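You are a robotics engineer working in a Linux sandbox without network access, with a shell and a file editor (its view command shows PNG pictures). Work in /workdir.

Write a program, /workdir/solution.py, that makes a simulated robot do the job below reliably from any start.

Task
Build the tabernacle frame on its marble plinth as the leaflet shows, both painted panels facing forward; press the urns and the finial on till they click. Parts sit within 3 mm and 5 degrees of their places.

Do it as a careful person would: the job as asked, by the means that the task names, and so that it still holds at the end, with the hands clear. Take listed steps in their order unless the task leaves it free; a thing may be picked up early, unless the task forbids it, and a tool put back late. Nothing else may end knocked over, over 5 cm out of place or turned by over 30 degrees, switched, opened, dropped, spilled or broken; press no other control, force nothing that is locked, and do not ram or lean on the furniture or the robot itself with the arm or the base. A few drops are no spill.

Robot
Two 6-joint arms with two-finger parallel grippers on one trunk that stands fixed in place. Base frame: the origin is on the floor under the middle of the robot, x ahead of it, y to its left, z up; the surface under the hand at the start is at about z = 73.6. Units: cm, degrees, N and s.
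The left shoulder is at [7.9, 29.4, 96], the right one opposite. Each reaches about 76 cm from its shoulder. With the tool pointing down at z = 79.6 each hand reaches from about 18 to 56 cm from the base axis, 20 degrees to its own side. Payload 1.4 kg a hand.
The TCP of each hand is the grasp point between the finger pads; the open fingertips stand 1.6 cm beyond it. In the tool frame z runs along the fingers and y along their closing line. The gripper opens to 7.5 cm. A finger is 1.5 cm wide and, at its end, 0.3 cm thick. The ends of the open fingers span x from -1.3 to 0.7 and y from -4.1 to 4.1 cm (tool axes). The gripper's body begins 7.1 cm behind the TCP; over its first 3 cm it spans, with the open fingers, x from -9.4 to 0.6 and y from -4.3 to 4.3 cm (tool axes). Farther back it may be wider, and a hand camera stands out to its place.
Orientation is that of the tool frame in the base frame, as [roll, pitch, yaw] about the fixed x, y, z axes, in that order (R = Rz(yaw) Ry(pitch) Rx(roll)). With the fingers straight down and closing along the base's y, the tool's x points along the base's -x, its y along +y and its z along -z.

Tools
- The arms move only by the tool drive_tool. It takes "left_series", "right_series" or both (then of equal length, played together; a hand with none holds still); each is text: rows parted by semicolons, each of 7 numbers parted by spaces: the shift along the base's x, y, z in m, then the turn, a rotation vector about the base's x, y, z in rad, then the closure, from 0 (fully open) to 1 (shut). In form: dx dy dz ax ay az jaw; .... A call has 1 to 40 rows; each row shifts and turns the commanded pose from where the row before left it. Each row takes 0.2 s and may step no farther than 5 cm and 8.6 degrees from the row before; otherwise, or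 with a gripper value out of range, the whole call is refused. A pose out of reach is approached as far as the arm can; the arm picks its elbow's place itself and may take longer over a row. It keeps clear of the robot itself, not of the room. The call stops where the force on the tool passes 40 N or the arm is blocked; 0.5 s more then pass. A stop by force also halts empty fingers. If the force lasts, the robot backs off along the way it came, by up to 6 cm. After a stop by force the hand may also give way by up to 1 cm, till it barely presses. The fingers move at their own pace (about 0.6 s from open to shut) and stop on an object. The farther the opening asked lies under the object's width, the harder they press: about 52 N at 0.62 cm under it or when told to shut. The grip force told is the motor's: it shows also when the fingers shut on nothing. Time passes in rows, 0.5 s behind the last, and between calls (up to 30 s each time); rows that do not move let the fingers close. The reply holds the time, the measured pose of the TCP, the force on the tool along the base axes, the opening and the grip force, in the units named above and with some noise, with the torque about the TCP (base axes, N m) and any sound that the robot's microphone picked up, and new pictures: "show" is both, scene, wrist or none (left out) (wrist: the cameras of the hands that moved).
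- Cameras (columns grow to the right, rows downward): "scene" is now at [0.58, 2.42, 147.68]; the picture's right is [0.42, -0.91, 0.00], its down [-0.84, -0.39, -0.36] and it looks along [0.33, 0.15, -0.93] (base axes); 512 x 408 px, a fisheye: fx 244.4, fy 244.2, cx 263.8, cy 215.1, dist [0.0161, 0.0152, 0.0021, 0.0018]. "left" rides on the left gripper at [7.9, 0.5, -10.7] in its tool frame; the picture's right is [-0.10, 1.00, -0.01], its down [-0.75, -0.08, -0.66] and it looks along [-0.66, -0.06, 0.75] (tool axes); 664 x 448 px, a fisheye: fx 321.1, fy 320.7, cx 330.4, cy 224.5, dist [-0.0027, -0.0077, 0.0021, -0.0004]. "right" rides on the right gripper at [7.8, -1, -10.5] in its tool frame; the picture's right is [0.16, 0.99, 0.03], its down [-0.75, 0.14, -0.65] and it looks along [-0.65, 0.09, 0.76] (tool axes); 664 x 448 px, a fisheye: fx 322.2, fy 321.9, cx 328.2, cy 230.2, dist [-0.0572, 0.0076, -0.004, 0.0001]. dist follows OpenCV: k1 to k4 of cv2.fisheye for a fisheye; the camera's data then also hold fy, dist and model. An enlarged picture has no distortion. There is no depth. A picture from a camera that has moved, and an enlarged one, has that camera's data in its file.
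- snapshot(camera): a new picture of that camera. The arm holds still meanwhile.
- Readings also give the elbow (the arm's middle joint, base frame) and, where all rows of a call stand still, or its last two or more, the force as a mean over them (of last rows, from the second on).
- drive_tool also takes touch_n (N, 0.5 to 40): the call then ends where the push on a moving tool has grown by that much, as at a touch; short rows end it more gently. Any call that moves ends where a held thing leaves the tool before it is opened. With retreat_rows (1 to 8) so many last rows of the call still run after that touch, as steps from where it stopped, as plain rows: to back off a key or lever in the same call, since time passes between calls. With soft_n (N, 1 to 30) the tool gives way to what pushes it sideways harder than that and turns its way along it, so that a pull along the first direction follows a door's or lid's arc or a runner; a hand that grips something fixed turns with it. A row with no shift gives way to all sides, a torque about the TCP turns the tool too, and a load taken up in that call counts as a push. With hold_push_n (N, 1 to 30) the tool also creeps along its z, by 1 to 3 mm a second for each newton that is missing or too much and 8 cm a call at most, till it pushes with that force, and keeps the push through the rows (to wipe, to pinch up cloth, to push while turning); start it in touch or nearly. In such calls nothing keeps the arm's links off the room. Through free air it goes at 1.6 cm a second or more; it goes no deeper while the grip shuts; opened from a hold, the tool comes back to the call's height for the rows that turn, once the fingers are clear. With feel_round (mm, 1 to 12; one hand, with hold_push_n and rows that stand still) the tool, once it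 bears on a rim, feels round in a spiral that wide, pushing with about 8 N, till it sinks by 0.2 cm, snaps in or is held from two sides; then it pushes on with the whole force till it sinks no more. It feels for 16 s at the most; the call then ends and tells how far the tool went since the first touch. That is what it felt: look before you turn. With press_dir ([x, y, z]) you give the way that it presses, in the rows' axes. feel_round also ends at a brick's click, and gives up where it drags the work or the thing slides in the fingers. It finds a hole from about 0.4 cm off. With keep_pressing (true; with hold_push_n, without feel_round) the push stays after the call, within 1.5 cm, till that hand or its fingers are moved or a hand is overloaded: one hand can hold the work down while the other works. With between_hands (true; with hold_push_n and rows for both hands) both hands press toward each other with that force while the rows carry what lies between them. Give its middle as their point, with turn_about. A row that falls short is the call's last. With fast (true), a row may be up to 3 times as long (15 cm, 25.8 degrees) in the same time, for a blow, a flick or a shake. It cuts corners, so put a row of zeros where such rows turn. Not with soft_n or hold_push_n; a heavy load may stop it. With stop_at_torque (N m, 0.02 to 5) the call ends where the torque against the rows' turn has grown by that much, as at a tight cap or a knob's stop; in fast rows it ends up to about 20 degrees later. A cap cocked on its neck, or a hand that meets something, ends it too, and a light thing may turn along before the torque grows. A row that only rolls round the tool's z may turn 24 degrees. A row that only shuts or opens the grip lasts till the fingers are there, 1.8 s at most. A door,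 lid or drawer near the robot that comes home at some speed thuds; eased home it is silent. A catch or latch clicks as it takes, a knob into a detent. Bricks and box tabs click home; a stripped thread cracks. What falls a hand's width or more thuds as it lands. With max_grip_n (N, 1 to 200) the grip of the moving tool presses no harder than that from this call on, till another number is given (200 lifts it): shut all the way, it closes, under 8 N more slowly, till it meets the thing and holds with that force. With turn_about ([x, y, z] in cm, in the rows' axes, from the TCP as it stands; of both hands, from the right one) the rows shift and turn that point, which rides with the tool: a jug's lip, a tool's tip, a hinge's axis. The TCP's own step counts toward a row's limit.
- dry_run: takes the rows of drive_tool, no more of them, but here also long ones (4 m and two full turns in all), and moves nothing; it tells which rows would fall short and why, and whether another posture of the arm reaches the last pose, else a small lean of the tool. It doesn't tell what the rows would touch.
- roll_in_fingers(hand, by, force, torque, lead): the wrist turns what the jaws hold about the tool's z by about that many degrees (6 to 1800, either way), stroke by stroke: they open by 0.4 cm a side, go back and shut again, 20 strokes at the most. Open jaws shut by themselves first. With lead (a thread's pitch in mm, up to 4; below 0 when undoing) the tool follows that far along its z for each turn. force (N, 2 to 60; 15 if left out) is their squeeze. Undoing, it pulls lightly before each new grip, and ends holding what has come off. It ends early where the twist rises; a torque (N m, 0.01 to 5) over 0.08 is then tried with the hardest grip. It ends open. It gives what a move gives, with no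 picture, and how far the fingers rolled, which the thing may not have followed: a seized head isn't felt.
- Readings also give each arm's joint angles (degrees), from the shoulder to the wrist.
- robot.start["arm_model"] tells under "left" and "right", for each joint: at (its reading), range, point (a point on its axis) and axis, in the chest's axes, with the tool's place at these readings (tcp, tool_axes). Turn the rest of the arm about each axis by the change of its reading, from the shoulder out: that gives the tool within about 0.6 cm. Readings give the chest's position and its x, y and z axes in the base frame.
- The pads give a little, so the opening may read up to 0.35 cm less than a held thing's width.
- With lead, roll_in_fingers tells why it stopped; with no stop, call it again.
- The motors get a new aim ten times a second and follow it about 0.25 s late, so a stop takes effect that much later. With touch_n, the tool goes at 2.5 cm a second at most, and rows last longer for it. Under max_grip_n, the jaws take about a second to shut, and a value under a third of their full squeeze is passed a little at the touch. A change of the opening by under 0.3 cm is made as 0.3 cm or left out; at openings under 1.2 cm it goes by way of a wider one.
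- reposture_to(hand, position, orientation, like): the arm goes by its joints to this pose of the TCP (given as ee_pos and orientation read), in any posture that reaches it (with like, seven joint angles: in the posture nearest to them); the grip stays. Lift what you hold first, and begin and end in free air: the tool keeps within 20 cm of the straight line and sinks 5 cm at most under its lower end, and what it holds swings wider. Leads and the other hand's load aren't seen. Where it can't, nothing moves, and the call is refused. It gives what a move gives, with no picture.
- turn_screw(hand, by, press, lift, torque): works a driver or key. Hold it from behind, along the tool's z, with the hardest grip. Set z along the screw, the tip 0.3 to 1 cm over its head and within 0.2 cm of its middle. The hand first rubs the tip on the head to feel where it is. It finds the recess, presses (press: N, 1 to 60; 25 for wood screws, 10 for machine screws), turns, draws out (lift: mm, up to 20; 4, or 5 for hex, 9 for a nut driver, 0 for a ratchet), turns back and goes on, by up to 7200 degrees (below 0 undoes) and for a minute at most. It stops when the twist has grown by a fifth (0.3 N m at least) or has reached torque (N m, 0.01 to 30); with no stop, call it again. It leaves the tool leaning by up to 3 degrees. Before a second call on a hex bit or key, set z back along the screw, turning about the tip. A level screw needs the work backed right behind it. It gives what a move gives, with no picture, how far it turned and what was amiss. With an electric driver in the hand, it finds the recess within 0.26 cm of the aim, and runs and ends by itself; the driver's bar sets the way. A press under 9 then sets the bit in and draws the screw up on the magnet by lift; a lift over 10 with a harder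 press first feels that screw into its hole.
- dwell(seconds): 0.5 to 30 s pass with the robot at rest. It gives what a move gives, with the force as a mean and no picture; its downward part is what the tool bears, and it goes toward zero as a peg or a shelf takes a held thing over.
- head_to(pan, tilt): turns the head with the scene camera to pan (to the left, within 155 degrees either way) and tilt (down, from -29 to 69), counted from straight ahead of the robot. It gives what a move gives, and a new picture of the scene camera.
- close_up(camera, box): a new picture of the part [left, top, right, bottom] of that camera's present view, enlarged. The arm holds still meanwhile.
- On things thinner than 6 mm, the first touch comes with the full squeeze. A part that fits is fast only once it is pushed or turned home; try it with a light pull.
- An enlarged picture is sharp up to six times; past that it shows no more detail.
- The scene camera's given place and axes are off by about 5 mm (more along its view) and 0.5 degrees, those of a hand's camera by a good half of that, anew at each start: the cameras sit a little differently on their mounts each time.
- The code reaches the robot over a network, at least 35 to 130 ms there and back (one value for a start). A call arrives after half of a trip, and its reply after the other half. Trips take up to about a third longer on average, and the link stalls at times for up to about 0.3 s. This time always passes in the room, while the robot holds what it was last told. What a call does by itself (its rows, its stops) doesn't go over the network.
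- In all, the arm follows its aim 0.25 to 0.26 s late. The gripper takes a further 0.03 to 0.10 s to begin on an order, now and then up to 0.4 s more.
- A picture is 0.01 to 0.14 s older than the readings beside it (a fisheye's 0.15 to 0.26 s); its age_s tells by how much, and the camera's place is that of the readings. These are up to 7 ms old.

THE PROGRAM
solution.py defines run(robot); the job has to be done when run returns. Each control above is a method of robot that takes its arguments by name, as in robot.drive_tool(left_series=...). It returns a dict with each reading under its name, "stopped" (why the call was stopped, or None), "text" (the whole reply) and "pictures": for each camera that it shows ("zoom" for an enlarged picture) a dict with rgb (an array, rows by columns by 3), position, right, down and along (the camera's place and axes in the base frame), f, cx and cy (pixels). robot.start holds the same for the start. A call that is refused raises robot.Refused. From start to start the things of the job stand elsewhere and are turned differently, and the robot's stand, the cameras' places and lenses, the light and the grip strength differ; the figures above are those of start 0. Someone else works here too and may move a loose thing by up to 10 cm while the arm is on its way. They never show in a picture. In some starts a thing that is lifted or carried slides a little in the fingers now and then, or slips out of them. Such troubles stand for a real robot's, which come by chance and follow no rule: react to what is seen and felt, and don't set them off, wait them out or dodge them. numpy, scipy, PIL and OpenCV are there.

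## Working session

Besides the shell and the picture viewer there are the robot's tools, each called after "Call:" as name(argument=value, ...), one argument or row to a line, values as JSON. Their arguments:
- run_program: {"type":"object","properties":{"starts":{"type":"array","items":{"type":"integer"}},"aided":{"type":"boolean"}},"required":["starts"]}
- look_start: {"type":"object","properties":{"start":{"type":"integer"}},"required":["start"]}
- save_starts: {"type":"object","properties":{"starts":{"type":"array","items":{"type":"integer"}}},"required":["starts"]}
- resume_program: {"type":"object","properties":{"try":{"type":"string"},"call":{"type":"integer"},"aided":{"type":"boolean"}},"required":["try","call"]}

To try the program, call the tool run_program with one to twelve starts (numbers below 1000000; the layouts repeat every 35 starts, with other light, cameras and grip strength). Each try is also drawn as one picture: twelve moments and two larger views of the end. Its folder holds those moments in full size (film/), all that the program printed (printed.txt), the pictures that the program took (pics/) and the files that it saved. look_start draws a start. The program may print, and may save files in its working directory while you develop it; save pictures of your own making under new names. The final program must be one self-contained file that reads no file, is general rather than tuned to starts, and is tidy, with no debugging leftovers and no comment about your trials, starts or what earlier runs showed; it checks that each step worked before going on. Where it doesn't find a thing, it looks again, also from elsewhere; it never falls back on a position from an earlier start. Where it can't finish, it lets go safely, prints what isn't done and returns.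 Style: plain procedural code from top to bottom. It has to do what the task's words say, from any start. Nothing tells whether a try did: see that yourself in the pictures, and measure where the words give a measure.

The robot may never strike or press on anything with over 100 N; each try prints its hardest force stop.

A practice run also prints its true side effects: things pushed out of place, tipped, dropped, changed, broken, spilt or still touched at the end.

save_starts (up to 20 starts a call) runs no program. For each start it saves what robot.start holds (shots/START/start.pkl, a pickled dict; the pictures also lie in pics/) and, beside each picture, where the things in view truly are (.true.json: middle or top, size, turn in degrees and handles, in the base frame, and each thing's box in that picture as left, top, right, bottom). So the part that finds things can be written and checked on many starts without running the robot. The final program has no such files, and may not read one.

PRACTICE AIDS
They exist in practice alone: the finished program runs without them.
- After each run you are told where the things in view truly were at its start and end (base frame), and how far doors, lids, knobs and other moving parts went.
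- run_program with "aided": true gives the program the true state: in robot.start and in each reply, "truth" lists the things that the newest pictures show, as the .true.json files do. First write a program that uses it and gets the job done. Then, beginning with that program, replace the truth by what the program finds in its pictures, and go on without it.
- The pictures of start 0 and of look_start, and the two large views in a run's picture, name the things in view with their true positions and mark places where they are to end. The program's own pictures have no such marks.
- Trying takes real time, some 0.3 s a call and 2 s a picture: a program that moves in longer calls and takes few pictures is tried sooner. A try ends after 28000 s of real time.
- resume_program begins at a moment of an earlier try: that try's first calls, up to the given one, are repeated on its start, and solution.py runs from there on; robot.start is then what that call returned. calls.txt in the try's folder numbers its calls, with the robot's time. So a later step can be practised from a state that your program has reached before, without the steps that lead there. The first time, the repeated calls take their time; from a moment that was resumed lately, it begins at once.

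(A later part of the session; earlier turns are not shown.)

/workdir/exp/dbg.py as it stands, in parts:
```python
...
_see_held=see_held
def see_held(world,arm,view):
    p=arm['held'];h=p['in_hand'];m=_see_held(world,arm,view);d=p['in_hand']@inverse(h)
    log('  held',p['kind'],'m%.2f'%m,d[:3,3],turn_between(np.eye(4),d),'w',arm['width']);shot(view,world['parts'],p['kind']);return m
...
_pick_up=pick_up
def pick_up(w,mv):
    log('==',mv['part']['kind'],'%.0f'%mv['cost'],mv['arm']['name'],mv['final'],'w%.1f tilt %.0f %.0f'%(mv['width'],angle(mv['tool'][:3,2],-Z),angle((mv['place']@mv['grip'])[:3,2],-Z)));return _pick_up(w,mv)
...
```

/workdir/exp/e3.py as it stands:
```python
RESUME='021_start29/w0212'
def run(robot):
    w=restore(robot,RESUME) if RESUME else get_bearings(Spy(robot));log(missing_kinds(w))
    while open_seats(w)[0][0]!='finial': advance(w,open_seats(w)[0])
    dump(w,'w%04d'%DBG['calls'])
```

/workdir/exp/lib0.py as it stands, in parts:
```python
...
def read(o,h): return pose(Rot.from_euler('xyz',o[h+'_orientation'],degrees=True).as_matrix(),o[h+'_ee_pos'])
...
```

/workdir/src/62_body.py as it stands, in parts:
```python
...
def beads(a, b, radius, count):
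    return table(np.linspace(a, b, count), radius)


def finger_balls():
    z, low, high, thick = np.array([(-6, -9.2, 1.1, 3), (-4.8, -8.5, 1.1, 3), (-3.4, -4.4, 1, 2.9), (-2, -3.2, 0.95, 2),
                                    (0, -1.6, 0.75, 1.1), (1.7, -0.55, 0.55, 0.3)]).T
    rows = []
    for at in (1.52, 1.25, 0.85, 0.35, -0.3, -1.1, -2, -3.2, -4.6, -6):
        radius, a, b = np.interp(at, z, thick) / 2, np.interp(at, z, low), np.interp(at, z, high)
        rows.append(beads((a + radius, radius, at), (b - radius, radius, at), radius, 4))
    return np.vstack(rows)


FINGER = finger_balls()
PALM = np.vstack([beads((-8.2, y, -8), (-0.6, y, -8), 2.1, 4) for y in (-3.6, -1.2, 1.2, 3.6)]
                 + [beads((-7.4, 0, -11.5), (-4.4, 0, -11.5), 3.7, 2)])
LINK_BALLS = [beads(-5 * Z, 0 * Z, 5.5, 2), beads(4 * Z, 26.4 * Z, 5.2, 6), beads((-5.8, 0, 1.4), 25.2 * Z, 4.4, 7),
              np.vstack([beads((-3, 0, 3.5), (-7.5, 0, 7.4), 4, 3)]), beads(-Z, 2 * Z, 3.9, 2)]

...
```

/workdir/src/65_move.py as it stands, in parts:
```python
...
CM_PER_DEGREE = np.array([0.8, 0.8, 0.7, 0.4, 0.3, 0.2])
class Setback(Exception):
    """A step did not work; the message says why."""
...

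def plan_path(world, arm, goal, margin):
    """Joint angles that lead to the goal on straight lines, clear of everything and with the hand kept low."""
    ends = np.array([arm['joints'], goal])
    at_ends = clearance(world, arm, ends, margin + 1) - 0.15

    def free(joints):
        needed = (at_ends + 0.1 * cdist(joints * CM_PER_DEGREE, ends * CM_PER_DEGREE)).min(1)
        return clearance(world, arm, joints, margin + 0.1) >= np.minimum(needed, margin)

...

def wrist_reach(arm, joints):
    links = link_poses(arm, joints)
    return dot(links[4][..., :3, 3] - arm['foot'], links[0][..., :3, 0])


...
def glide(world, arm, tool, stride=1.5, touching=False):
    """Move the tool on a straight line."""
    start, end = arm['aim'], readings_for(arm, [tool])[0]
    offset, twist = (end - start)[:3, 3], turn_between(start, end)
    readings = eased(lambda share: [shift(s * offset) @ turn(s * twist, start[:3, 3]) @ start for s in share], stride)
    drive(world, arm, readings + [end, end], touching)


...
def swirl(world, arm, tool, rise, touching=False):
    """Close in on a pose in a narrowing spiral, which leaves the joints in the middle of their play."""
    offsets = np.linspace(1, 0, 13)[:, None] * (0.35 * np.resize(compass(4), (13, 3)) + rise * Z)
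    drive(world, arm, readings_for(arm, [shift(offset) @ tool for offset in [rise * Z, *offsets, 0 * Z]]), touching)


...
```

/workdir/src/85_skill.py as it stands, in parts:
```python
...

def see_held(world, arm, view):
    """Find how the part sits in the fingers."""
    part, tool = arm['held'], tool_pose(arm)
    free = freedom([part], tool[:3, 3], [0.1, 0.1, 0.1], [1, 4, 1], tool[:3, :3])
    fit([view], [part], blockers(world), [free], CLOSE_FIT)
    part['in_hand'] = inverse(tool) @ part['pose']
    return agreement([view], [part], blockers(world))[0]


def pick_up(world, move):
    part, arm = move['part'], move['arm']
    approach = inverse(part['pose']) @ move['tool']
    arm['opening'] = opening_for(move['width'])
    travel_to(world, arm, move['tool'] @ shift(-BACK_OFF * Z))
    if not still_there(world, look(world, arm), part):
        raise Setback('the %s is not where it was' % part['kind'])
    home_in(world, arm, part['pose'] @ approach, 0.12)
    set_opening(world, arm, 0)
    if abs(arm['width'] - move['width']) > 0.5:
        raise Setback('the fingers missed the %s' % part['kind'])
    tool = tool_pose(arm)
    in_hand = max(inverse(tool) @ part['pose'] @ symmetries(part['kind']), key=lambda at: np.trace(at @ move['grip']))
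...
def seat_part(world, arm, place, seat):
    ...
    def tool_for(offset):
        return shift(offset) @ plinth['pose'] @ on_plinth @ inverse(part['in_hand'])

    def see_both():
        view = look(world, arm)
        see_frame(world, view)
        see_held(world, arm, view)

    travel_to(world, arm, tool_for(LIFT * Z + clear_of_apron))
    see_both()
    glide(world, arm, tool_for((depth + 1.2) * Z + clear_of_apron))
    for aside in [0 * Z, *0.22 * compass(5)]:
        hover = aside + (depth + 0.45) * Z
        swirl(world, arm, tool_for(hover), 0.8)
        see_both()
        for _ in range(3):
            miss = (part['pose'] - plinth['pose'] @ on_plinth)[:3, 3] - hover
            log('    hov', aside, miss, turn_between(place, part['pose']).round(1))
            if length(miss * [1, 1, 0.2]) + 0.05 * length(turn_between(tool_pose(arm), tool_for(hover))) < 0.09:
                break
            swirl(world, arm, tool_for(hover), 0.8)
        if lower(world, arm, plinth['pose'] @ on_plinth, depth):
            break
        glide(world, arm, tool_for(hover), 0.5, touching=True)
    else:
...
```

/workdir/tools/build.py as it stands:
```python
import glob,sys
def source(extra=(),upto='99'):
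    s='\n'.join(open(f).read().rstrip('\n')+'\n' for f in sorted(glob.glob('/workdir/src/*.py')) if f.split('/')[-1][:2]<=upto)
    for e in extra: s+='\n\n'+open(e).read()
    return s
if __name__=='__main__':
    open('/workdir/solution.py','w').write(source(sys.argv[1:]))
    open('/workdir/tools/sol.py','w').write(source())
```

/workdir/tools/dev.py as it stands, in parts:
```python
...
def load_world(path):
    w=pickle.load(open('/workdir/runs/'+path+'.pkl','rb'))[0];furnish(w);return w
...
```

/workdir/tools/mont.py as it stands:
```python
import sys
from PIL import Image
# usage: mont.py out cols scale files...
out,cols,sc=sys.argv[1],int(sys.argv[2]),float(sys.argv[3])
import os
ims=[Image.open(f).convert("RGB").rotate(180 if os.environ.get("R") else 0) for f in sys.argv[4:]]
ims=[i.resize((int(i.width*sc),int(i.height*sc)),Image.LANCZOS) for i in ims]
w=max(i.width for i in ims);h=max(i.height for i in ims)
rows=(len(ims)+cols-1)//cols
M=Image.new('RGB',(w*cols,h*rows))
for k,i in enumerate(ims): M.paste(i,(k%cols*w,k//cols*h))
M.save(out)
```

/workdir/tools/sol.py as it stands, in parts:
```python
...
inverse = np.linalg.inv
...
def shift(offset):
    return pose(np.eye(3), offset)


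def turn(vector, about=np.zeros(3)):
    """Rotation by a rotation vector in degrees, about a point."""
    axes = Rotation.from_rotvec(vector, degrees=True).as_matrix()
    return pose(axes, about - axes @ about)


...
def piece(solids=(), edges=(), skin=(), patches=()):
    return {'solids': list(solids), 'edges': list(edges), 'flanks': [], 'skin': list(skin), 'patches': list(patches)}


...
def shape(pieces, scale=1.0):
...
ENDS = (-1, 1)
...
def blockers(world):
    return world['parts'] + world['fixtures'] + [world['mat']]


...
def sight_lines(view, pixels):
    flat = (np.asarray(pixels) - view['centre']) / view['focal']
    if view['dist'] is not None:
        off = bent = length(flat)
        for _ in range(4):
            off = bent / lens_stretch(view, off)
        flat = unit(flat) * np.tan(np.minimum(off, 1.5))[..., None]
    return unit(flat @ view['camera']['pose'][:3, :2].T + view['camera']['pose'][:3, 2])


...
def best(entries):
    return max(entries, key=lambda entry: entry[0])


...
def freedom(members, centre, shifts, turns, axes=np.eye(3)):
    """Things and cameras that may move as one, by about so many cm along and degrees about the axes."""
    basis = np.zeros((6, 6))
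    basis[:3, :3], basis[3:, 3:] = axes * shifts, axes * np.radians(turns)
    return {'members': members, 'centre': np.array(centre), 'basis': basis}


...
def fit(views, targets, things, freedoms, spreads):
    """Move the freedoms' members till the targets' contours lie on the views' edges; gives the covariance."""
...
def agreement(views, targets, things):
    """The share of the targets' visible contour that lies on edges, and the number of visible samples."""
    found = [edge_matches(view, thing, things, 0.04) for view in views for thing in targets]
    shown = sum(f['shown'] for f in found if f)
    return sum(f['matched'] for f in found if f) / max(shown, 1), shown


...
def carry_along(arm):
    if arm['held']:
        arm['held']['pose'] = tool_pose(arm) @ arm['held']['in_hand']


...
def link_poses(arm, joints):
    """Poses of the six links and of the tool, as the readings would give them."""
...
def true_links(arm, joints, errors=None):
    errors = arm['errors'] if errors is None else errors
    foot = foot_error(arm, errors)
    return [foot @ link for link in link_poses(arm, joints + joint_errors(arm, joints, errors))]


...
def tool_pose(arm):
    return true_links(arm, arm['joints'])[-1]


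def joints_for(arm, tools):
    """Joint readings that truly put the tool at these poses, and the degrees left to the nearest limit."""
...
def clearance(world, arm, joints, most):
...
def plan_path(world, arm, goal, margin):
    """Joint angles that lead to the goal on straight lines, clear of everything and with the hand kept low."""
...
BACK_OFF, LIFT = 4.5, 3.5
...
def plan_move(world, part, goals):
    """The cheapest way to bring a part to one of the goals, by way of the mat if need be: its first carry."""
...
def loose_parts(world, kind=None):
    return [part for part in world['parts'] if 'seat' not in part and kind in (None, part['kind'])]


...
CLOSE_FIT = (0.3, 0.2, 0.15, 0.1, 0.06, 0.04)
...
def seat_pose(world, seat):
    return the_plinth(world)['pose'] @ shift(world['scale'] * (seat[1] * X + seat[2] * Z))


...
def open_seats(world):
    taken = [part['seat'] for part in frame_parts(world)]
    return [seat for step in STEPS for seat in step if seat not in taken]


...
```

View /workdir/v/a.png

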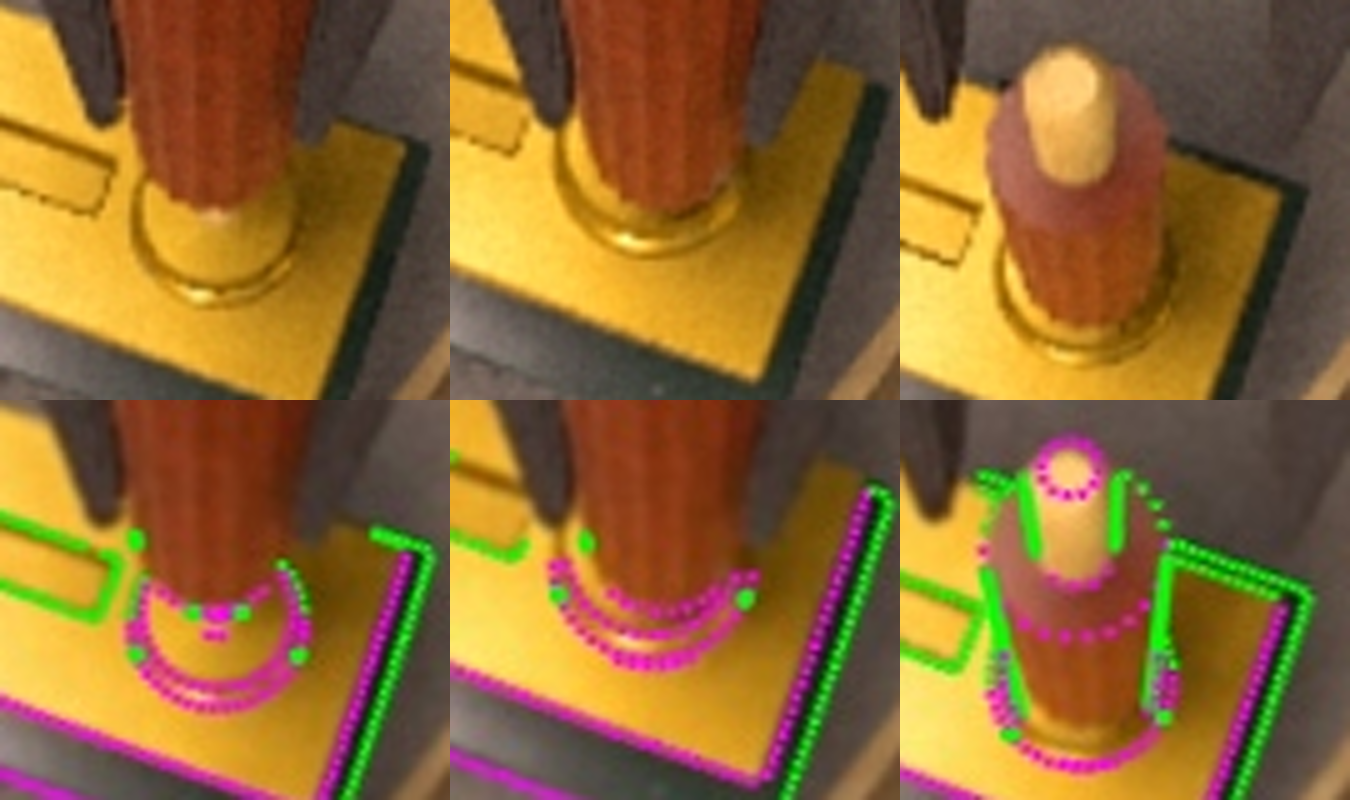

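```bash
cd /workdir/tools; python - <<'EOF'
from dev import *
w=load_world('022_start29/w0262');a=w['arms'][1];a['joints']=np.array([-5,20,144,-53,46,-32.]);a['trim']=np.eye(4)
p=loose_parts(w,'landscape')[0];seat=open_seats(w)[0]
for flip in (0,180):
  p['pose']=p['pose']@turn(flip*Z)
  mv=plan_move(w,p,[seat_pose(w,seat)]);print(mv['cost'],mv['arm']['name'],mv['final'])
  g=joints_for(a,mv['tool']@shift(-BACK_OFF*Z))[0];print(g,clearance(w,a,np.array([a['joints'],g]),3))
  print(clearance(w,a,np.linspace(a['joints'],g,20),3))
  for k in range(4):
    t=time.time()
    try: print(len(plan_path(w,a,g,1.5)),time.time()-t)
    except Setback as e: print(e,time.time()-t)
EOF
```

```text
9.373284873902405 right True
[ 24.22  28.99  94.47  27.44 118.37  39.01] [3.   1.31]
[ 3.    3.    3.    3.    3.    2.71  2.11  1.54  1.    0.49 -0.02 -0.51 -0.88 -0.91 -0.47 -0.04  0.39  0.73  0.97  1.31]
4 0.5608141422271729
3 0.5722248554229736
3 0.4001936912536621
3 0.6251213550567627
14.206606945082232 right False
[15.4  57.11 46.02 70.17 97.11 37.16] [3.   1.11]
[ 3.    3.    3.    3.    2.8   2.05  1.32  0.63 -0.02 -0.61 -1.19 -1.3  -1.04 -0.47  0.02  0.43  0.61  0.7   0.87  1.11]
no clear way for the right arm 10.296595573425293
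no clear way for the right arm 8.712037801742554
no clear way for the right arm 9.412639856338501
no clear way for the right arm 9.941801071166992
```

```bash
cd /workdir && python - <<'EOF'
p='src/65_move.py';s=open(p).read()
a=s.index('def plan_path(');b=s.index('def wrist_reach(')
s=s[:a]+'''def waypoints(world, arm, ends, count, scatter):
    """Joint angles that a path might pass: straight back and up from its ends, and at random around it."""
    tools, chance = true_links(arm, ends)[-1], world['chance']
    retreats = np.vstack([at for far in (3, 7, 13) for at in (tools @ shift(-far * Z), shift(far * Z) @ tools)])
    scattered = ends[0] + np.clip(chance.uniform(-0.3, 1.3, (count, 1)), 0, 1) * (ends[1] - ends[0])
    scattered += chance.normal(size=(count, 6)) * chance.uniform(0.1, 1, (count, 1)) * scatter / np.sqrt(CM_PER_DEGREE)
    joints = np.clip(np.vstack([joints_for(arm, retreats)[0], scattered]),
                     np.maximum(arm['limits'][:, 0] + 4, [-90, -90, arm['crook'] + 12, -90, 25, -180]),
                     np.minimum(arm['limits'][:, 1] - 4, [120, 120, 170, 90, 155, 180]))
    return joints[wrist_reach(arm, joints) > 7]


def shortest_path(world, arm, nodes, free):
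    """A way from the first node to the second that is free throughout and keeps the hand low."""
    heights = link_poses(arm, nodes)[-1][:, 2, 3] - world['mat']['pose'][2, 3]
    apart = cdist(nodes * CM_PER_DEGREE, nodes * CM_PER_DEGREE)
    costs, checked = (apart + 5) * (1 + np.add.outer(heights, heights) / 100), set()
    for _ in range(len(nodes)):
        total, before = dijkstra(costs, indices=0, return_predecessors=True)
        if np.isinf(total[1]):
            break
        route = [1]
        while route[0]:
            route.insert(0, before[route[0]])
        for a, b in (pair for pair in zip(route, route[1:]) if pair not in checked):
            if not free(np.linspace(nodes[a], nodes[b], int(apart[a, b] / 1.2) + 3)).all():
                costs[a, b] = costs[b, a] = 0
                break
            checked.add((a, b))
        else:
            return list(nodes[route])
    return None


def plan_path(world, arm, goal, wanted):
    """Joint angles that lead to the goal, with the wanted margin to everything or as much of it as can be had."""
    ends = np.array([arm['joints'], goal])
    at_ends = clearance(world, arm, ends, wanted + 1) - 0.15
    for count, scatter, margin in ((150, 10, wanted), (300, 18, 0.6 * wanted), (500, 25, 0.4)):

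        def free(joints):
            needed = (at_ends + margin / 15 * cdist(joints * CM_PER_DEGREE, ends * CM_PER_DEGREE)).min(1)
            return clearance(world, arm, joints, margin + 0.1) >= np.minimum(needed, margin)

        nodes = waypoints(world, arm, ends, count, scatter)
        path = shortest_path(world, arm, np.vstack([ends, nodes[free(nodes)]]), free)
        if path:
            return path
    raise Setback('no clear way for the %s arm' % arm['name'])


'''+s[b:]
s=s.replace("(0.35 * np.resize","(0.5 * np.resize")
open(p,'w').write(s)

p='src/62_body.py';s=open(p).read()
a=s.index('def finger_balls(');b=s.index('PALM =')
s=s[:a]+'''def finger_balls():
    rows = []
    for z in (1.52, 1.25, 0.85, 0.35, -0.3, -1.1, -2, -3.2, -4.6, -6):
        low, high, thick = (np.interp(z, FINGER_SECTIONS[:, 0], column) for column in FINGER_SECTIONS.T[1:])
        rows.append(beads((low + thick / 2, thick / 2, z), (high - thick / 2, thick / 2, z), thick / 2, 4))
    return np.vstack(rows)


# Along a finger: z, its range in x, and its thickness.
FINGER_SECTIONS = np.array([(-6, -9.2, 1.1, 3), (-4.8, -8.5, 1.1, 3), (-3.4, -4.4, 1, 2.9), (-2, -3.2, 0.95, 2),
                            (0, -1.6, 0.75, 1.1), (1.7, -0.55, 0.55, 0.3)])
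FINGER_SHAPES = {side: shape([piece([np.array([(x, side * y, z) for z, low, high, thick in FINGER_SECTIONS
                                               for x in (low, high) for y in (0, thick)])])]) for side in ENDS}
FINGER = finger_balls()
'''+s[b:]
open(p,'w').write(s)

p='src/85_skill.py';s=open(p).read()
a=s.index('def see_held(');b=s.index('def pick_up(')
s=s[:a]+'''def see_held(world, arm, view):
    """Find how the part sits in the fingers, also where it has slid."""
    part, tool = arm['held'], tool_pose(arm)
    fingers = [{'shape': FINGER_SHAPES[side], 'pose': tool @ shift(side * (arm['width'] / 2 + 0.12) * Y)} for side in ENDS]
    views, things = [dict(view, balls=view['balls'][view['balls'][:, 3] > 1.55])], blockers(world) + fingers

    def refit(in_hand):
        part['pose'] = tool @ in_hand
        fit(views, [part], things, [freedom([part], tool[:3, 3], [0.15, 0.1, 0.15], [1, 4, 1], tool[:3, :3])], CLOSE_FIT)
        return agreement(views, [part], things)[0], inverse(tool) @ part['pose']

    tried = [refit(part['in_hand'])]
    if tried[0][0] < 0.8:
        slides = itertools.product((-0.6, 0, 0.6), (-0.6, 0, 0.6), (-12, 0, 12))
        tried += [refit(refit(shift([x, 0, z]) @ turn(tilt * Y) @ part['in_hand'])[1]) for x, z, tilt in slides]
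    matched, part['in_hand'] = best(tried) if best(tried)[0] > tried[0][0] + 0.08 else tried[0]
    carry_along(arm)
    return matched


'''+s[b:]
s=s.replace('''        swirl(world, arm, tool_for(hover), 0.8)
        see_both()
        for _ in range(3):
            miss''','''        for _ in range(4):
            swirl(world, arm, tool_for(hover), 0.8)
            see_both()
            miss''').replace('''                break
            swirl(world, arm, tool_for(hover), 0.8)
''','''                break
''').replace("    glide(world, arm, tool_for((depth + 1.2) * Z + clear_of_apron))\n","    glide(world, arm, tool_for((depth + 1.2) * Z + clear_of_apron))\n")
open(p,'w').write(s)
EOF
sed -i "s#^RESUME=.*#RESUME='022_start29/w0262'#" exp/e3.py; python tools/build.py exp/dbg.py exp/e3.py
```

```text
(no output)
```

Call:
resume_program(
  try="022_start29",
  call=262,
)

```text
start 29: the program crashed; ended at 897 s after 157 calls; force stops 0; side effects: the hand isn't clear of tb cornice; picture: runs/023_start29/film.png
truly, at the start (base frame, cm): marble plinth middle [37.8, 16.1, 75.7], turned -162.0 degrees; blue pedestal middle [25.6, -29.0, 76.6], turned -89.0 degrees; column base middle [33.0, -16.6, 75.4], turned 32.0 degrees; red column middle [47.5, -11.6, 79.7], turned 105.0 degrees; column capital middle [45.5, -30.0, 75.0], turned 133.0 degrees; blue pedestal middle [39.7, -19.5, 76.6], turned -45.0 degrees; column base middle [28.5, 1.6, 75.4], turned -39.0 degrees; red column middle [44.5, -18.3, 79.7], turned -5.0 degrees; column capital middle [47.8, -34.3, 75.0], turned 159.0 degrees; blue apron panel middle [54.2, 13.2, 75.9], turned 89.0 degrees; gilt sill middle [28.5, 43.7, 74.8], turned -103.0 degrees; landscape panel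 middle [53.5, -16.8, 80.4], turned -22.0 degrees; blue frieze middle [39.8, 41.5, 76.1], turned 102.0 degrees; gilt cornice middle [47.1, 38.2, 75.1], turned 95.0 degrees; gilt pediment middle [53.6, 41.6, 76.3], turned 81.0 degrees; gilt urn middle [42.5, -9.2, 75.3], turned 17.0 degrees
truly, at the end (base frame, cm): marble plinth middle [37.8, 16.1, 75.7], turned -162.0 degrees; blue pedestal middle [44.5, 18.2, 78.4], turned 18.0 degrees; red column middle [44.5, 18.2, 87.0], turned 147.0 degrees; column base middle [44.5, 18.2, 81.2], turned -66.0 degrees; red column middle [31.1, 13.9, 87.0], turned 5.0 degrees; column capital middle [31.1, 13.9, 90.9], turned -161.0 degrees; blue apron panel middle [37.8, 16.1, 77.2], turned -162.0 degrees; gilt sill middle [37.8, 16.1, 79.5], turned -162.0 degrees; landscape panel middle [37.8, 16.1, 85.4], turned -162.0 degrees; blue frieze middle [37.8, 16.0, 93.5], turned -162.0 degrees; gilt cornice middle [46.9, 37.8, 75.1], turned 96.0 degrees; gilt pediment middle [53.6, 41.6, 76.3], turned 81.0 degrees; gilt urn middle [42.4, -9.0, 75.3], turned 90.0 degrees; gilt urn middle [61.5, -26.3, 75.3], turned 159.0 degrees; red finial middle [49.7, -2.3, 75.2], turned 177.0 degrees; gilding work board middle [51.4, 13.2, 74.6], turned -91.0 degrees
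Traceback (most recent call last):
  File "solution.py", line 1858, in run
    while open_seats(w)[0][0]!='finial': advance(w,open_seats(w)[0])
                                         ~~~~~~~^^^^^^^^^^^^^^^^^^^^
  File "solution.py", line 1852, in advance
    dump(w,'w%04d'%DBG['calls']);log('dump',seat[0]);return _advance(w,seat)
                                                            ~~~~~~~~^^^^^^^^
  File "solution.py", line 1791, in advance
    pick_up(world, move)
    ~~~~~~~^^^^^^^^^^^^^
  File "solution.py", line 1849, in pick_up
    log('==',mv['part']['kind'],'%.0f'%mv['cost'],mv['arm']['name'],mv['final'],'w%.1f tilt %.0f %.0f'%(mv['width'],angle(mv['tool'][:3,2],-Z),angle((mv['place']@mv['grip'])[:3,2],-Z)));return _pick_up(w,mv)
                                                                                                                                                                                                 ~~~~~~~~^^^^^^
  File "solution.py", line 1687, in pick_up
    glide(world, arm, shift(LIFT * Z) @ tool)
    ~~~~~^^^^^^^^^^^^^^^^^^^^^^^^^^^^^^^^^^^^
  File "solution.py", line 1190, in glide
    drive(world, arm, readings + [end, end], touching)
    ~~~~~^^^^^^^^^^^^^^^^^^^^^^^^^^^^^^^^^^^^^^^^^^^^^
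  File "solution.py", line 1144, in drive
    raise Setback('the %s arm was stopped: %s' % (arm['name'], reply['stopped']))
<run_path>.Setback: the left arm was stopped: stopped in row 7 (left hand): the held thing left the tool; the commanded pose is now the measured one
```

```bash
cd /workdir && grep -v -e look -e held runs/023_start29/log.txt | cut -c1-150
```

```text
 262  125s []
 262  125s dump landscape
 265  133s == landscape 14 right False w0.9 tilt 10 10
 280  159s dump landscape
 281  163s == landscape 7 left True w0.9 tilt 0 0
 293  186s     hov [0. 0. 0.] [0.12 0.31 0.21] [-0.1  0.2  0.9]
 295  190s     hov [0. 0. 0.] [-0.08 -0.1   0.02] [-0.   0.   0.1]
 297  194s     hov [0. 0. 0.] [-0.15 -0.03 -0.05] [0.  0.4 0. ]
 299  198s     hov [0. 0. 0.] [-0.37  0.05 -0.3 ] [ 0.1  0.8 -0.1]
 300  203s     low -0.05 [-0.19  0.07  0.22] [ 0.1  0.3 -0.3] [ 0. -0.  1.]
 301  207s     low -0.40 [-0.15  0.04  0.09] [ 0.   0.2 -0.3] [ 2. -1.  2.]
 305  217s    seen True [-0.02  0.03  0.01] [-0.02  0.19 -0.32]
 305  217s dump capital
 306  220s == capital 15 right False w2.8 tilt 10 10
 324  243s dump capital
 325  246s == capital 8 left True w2.8 tilt 10 10
 340  270s     hov [0. 0. 0.] [ 0.01  0.29 -0.01] [ 0.3 -0.   0.6]
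 342  274s     hov [0. 0. 0.] [0.08 0.1  0.22] [ 0.3 -0.4 -0.2]
 344  278s     hov [0. 0. 0.] [ 0.01 -0.04 -0.1 ] [0.1 0.  0.1]
 345  282s     low 0.45 [ 0.23 -0.05  1.05] [-0.2 -0.9  0.2] [ 2. -1.  5.]
 346  291s     wig      [ 0.28 -0.12  1.03] [-0.2 -1.   0.2] [ 3. -0.  3.]
 349  297s     hov [0.22 0.   0.  ] [ 0.03 -0.01  0.14] [ 0.1 -0.2 -0. ]
 350  302s     low 0.45 [0.24 0.04 0.49] [ 0.1 -0.2  0.1] [ 2. -1.  2.]
 351  305s     low 0.00 [0.28 0.03 0.02] [ 0.1 -0.2  0.1] [ 1. -0.  1.]
 355  313s    seen True [ 0.06  0.02 -0.03] [ 0.09  1.04 -1.32]
 355  313s dump capital
 356  315s == capital 9 right True w2.8 tilt 30 30
 369  338s     hov [0. 0. 0.] [-0.2   0.07 -0.1 ] [-0.3  0.5 -0.3]
 371  343s     hov [0. 0. 0.] [-0.09  0.03 -0.05] [-0.1  0.1  0.3]
 373  348s     hov [0. 0. 0.] [-0.09 -0.07 -0.05] [ 0.2 -0.2  0.1]
 375  352s     hov [0. 0. 0.] [-0.    0.09  0.01] [ 0.1 -0.1 -0.2]
 376  355s     low 0.45 [0.1  0.15 0.59] [ 0.2 -0.1 -0.2] [1. 4. 2.]
 377  358s     low 0.00 [0.06 0.16 0.06] [ 0.1 -0.2 -0.3] [1. 3. 1.]
 381  367s    seen True [0.02 0.01 0.01] [ 0.47 -0.67  1.05]
 381  367s dump frieze
 382  369s == frieze 8 left True w3.6 tilt 10 10
 397  395s     hov [0. 0. 0.] [-0.07  0.01  0.2 ] [-0.  -0.   0.9]
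 399  399s     hov [0. 0. 0.] [-0.02 -0.13 -0.01] [-0.1  0.2 -0.3]
 401  404s     hov [0. 0. 0.] [-0.11  0.03 -0.11] [-0.2  0.   0.3]
 403  410s     hov [0. 0. 0.] [ 0.02  0.01 -0.38] [0.3 0.3 0.4]
 404  417s     low 0.05 [-0.03  0.01  0.3 ] [0.2 0.2 0.3] [ 1. -0.  2.]
 405  422s     low -0.40 [-0.1  -0.03  0.2 ] [-0.   0.5  0.2] [ 4. -2.  6.]
 406  436s     wig      [-0.19 -0.17  0.24] [-0.5  0.1 -0. ] [0. 0. 3.]
 410  445s    seen True [ 0.1  -0.03  0.09] [0.07 0.67 0.2 ]
 410  445s dump cornice
 410  445s == cornice 12 left True w5.3 tilt 20 20
```

```bash
cd /workdir && grep -e look -e held runs/023_start29/log.txt | cut -c1-150 | awk '($1>=287 && $1<=300) || ($1>=335 && $1<=350) || $1>=390'; cd runs/023_start29; ls o*.jpg | tr '\n' ' '; R=1 python ../../tools/mont.py ../../v/b.png 1 1 $(ls pics/*.png | tail -1); python ../../tools/mont.py ../../v/a.png 3 0.75 o0299* o0344* o0375* o0403* o0410* ../../v/b.png
```

```text
 288  172s   look left [ 54.  33.  84.  63.  89. -63.] m0.76 d0.09 a0.22
 288  172s   held landscape m0.97 [ 0.03 -0.04 -0.07] [-0.14 -0.04 -0.1 ] w 0.86
 290  181s   look left [19. 25. 82. 73. 90. 40.] m0.85 d0.13 a0.26
 290  181s   held landscape m0.96 [ 0.    0.01 -0.03] [0.1  0.01 0.1 ] w 0.86
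 293  186s   look left [18. 26. 88. 67. 89. 40.] m0.86 d0.12 a0.09
 293  186s   held landscape m0.88 [-0.02 -0.01 -0.03] [-0.07  0.35 -0.03] w 0.86
 295  190s   look left [19. 26. 88. 66. 89. 40.] m0.82 d0.09 a0.11
 295  190s   held landscape m0.95 [0.04 0.02 0.  ] [ 0.02 -0.22  0.1 ] w 0.86
 297  194s   look left [19. 26. 89. 66. 89. 40.] m0.83 d0.06 a0.10
 297  194s   held landscape m0.94 [ 0.03  0.01 -0.04] [-0.18  0.39  0.1 ] w 0.86
 299  198s   look left [19. 26. 89. 66. 89. 40.] m0.84 d0.05 a0.15
 299  198s   held landscape m0.92 [ 0.02  0.01 -0.05] [-0.06  0.17  0.1 ] w 0.86
 335  258s   look left [59. 61. 54. 56. 89.  3.] m0.89 d0.34 a0.80
 335  258s   held capital m0.97 [ 0.05 -0.05 -0.01] [ 0.03 -0.71 -0.23] w 2.69
 337  264s   look left [16. 31. 66. 76. 94. 36.] m0.86 d0.10 a0.29
 337  264s   held capital m0.96 [-0.   -0.01 -0.01] [-0.05  0.26 -0.14] w 2.69
 340  270s   look left [15. 30. 73. 70. 95. 36.] m0.84 d0.11 a0.25
 340  270s   held capital m0.96 [-0.  0.  0.] [ 0.03 -0.12 -0.11] w 2.69
 342  274s   look left [15. 30. 72. 71. 94. 36.] m0.85 d0.11 a0.21
 342  274s   held capital m0.97 [-0.01 -0.    0.01] [-0.03 -0.2   0.02] w 2.69
 344  278s   look left [15. 30. 73. 70. 94. 36.] m0.84 d0.12 a0.20
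 344  278s   held capital m0.93 [-0.   -0.    0.01] [-0.05  0.05 -0.01] w 2.69
 349  297s   look left [15. 31. 71. 71. 94. 36.] m0.85 d0.13 a0.16
 349  297s   held capital m0.95 [-0.01  0.    0.01] [-0.05 -0.08 -0.02] w 2.69
 392  381s   look left [-17.  31. 109.  42.  80. -91.] m0.95 d0.19 a0.20
 392  381s   held frieze m0.99 [-0.08 -0.02  0.02] [0.11 0.3  0.15] w 3.52
 394  388s   look left [22. 18. 85. 71. 96. 43.] m0.77 d0.18 a0.22
 394  388s   held frieze m0.94 [-0.02  0.   -0.01] [-0.05  0.19  0.03] w 3.52
 397  395s   look left [22. 16. 93. 64. 96. 44.] m0.77 d0.32 a0.35
 397  395s   held frieze m0.94 [ 0.  0. -0.] [-0.09  0.01  0.04] w 3.52
 399  399s   look left [22. 16. 92. 63. 96. 43.] m0.79 d0.25 a0.36
 399  399s   held frieze m0.95 [ 0. -0. -0.] [ 0.02 -0.01  0.  ] w 3.52
 401  404s   look left [22. 16. 93. 63. 96. 43.] m0.81 d0.23 a0.33
 401  404s   held frieze m0.95 [-0.  0.  0.] [ 0.   -0.02 -0.01] w 3.52
 403  410s   look left [22. 16. 92. 64. 96. 43.] m0.78 d0.23 a0.35
 403  410s   held frieze m0.96 [0.09 0.01 0.38] [-0.41  0.01  0.06] w 3.49
 410  445s   look left [23. 14. 87. 71. 95. 44.] m0.79 d0.30 a0.36
 412  448s   look left [-11.  41.  87.  54.  70. -93.] m0.93 d0.06 a0.18
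 419  455s    ! stopped in row 7 (left hand): the held thing left the tool; the commanded pose is now the measured one ['stopped in row 7 (left hand):
o0272_landscape.jpg o0274_landscape.jpg o0288_landscape.jpg o0290_landscape.jpg o0293_landscape.jpg o0295_landscape.jpg o0297_landscape.jpg o0299_landscape.jpg o0305_after.jpg o0316_capital.jpg o0318_capital.jpg o0335_capital.jpg o0337_capital.jpg o0340_capital.jpg o0342_capital.jpg o0344_capital.jpg o0349_capital.jpg o0355_after.jpg o0364_capital.jpg o0366_capital.jpg o0369_capital.jpg o0371_capital.jpg o0373_capital.jpg o0375_capital.jpg o0381_after.jpg o0392_frieze.jpg o0394_frieze.jpg o0397_frieze.jpg o0399_frieze.jpg o0401_frieze.jpg o0403_frieze.jpg o0410_after.jpg 
```

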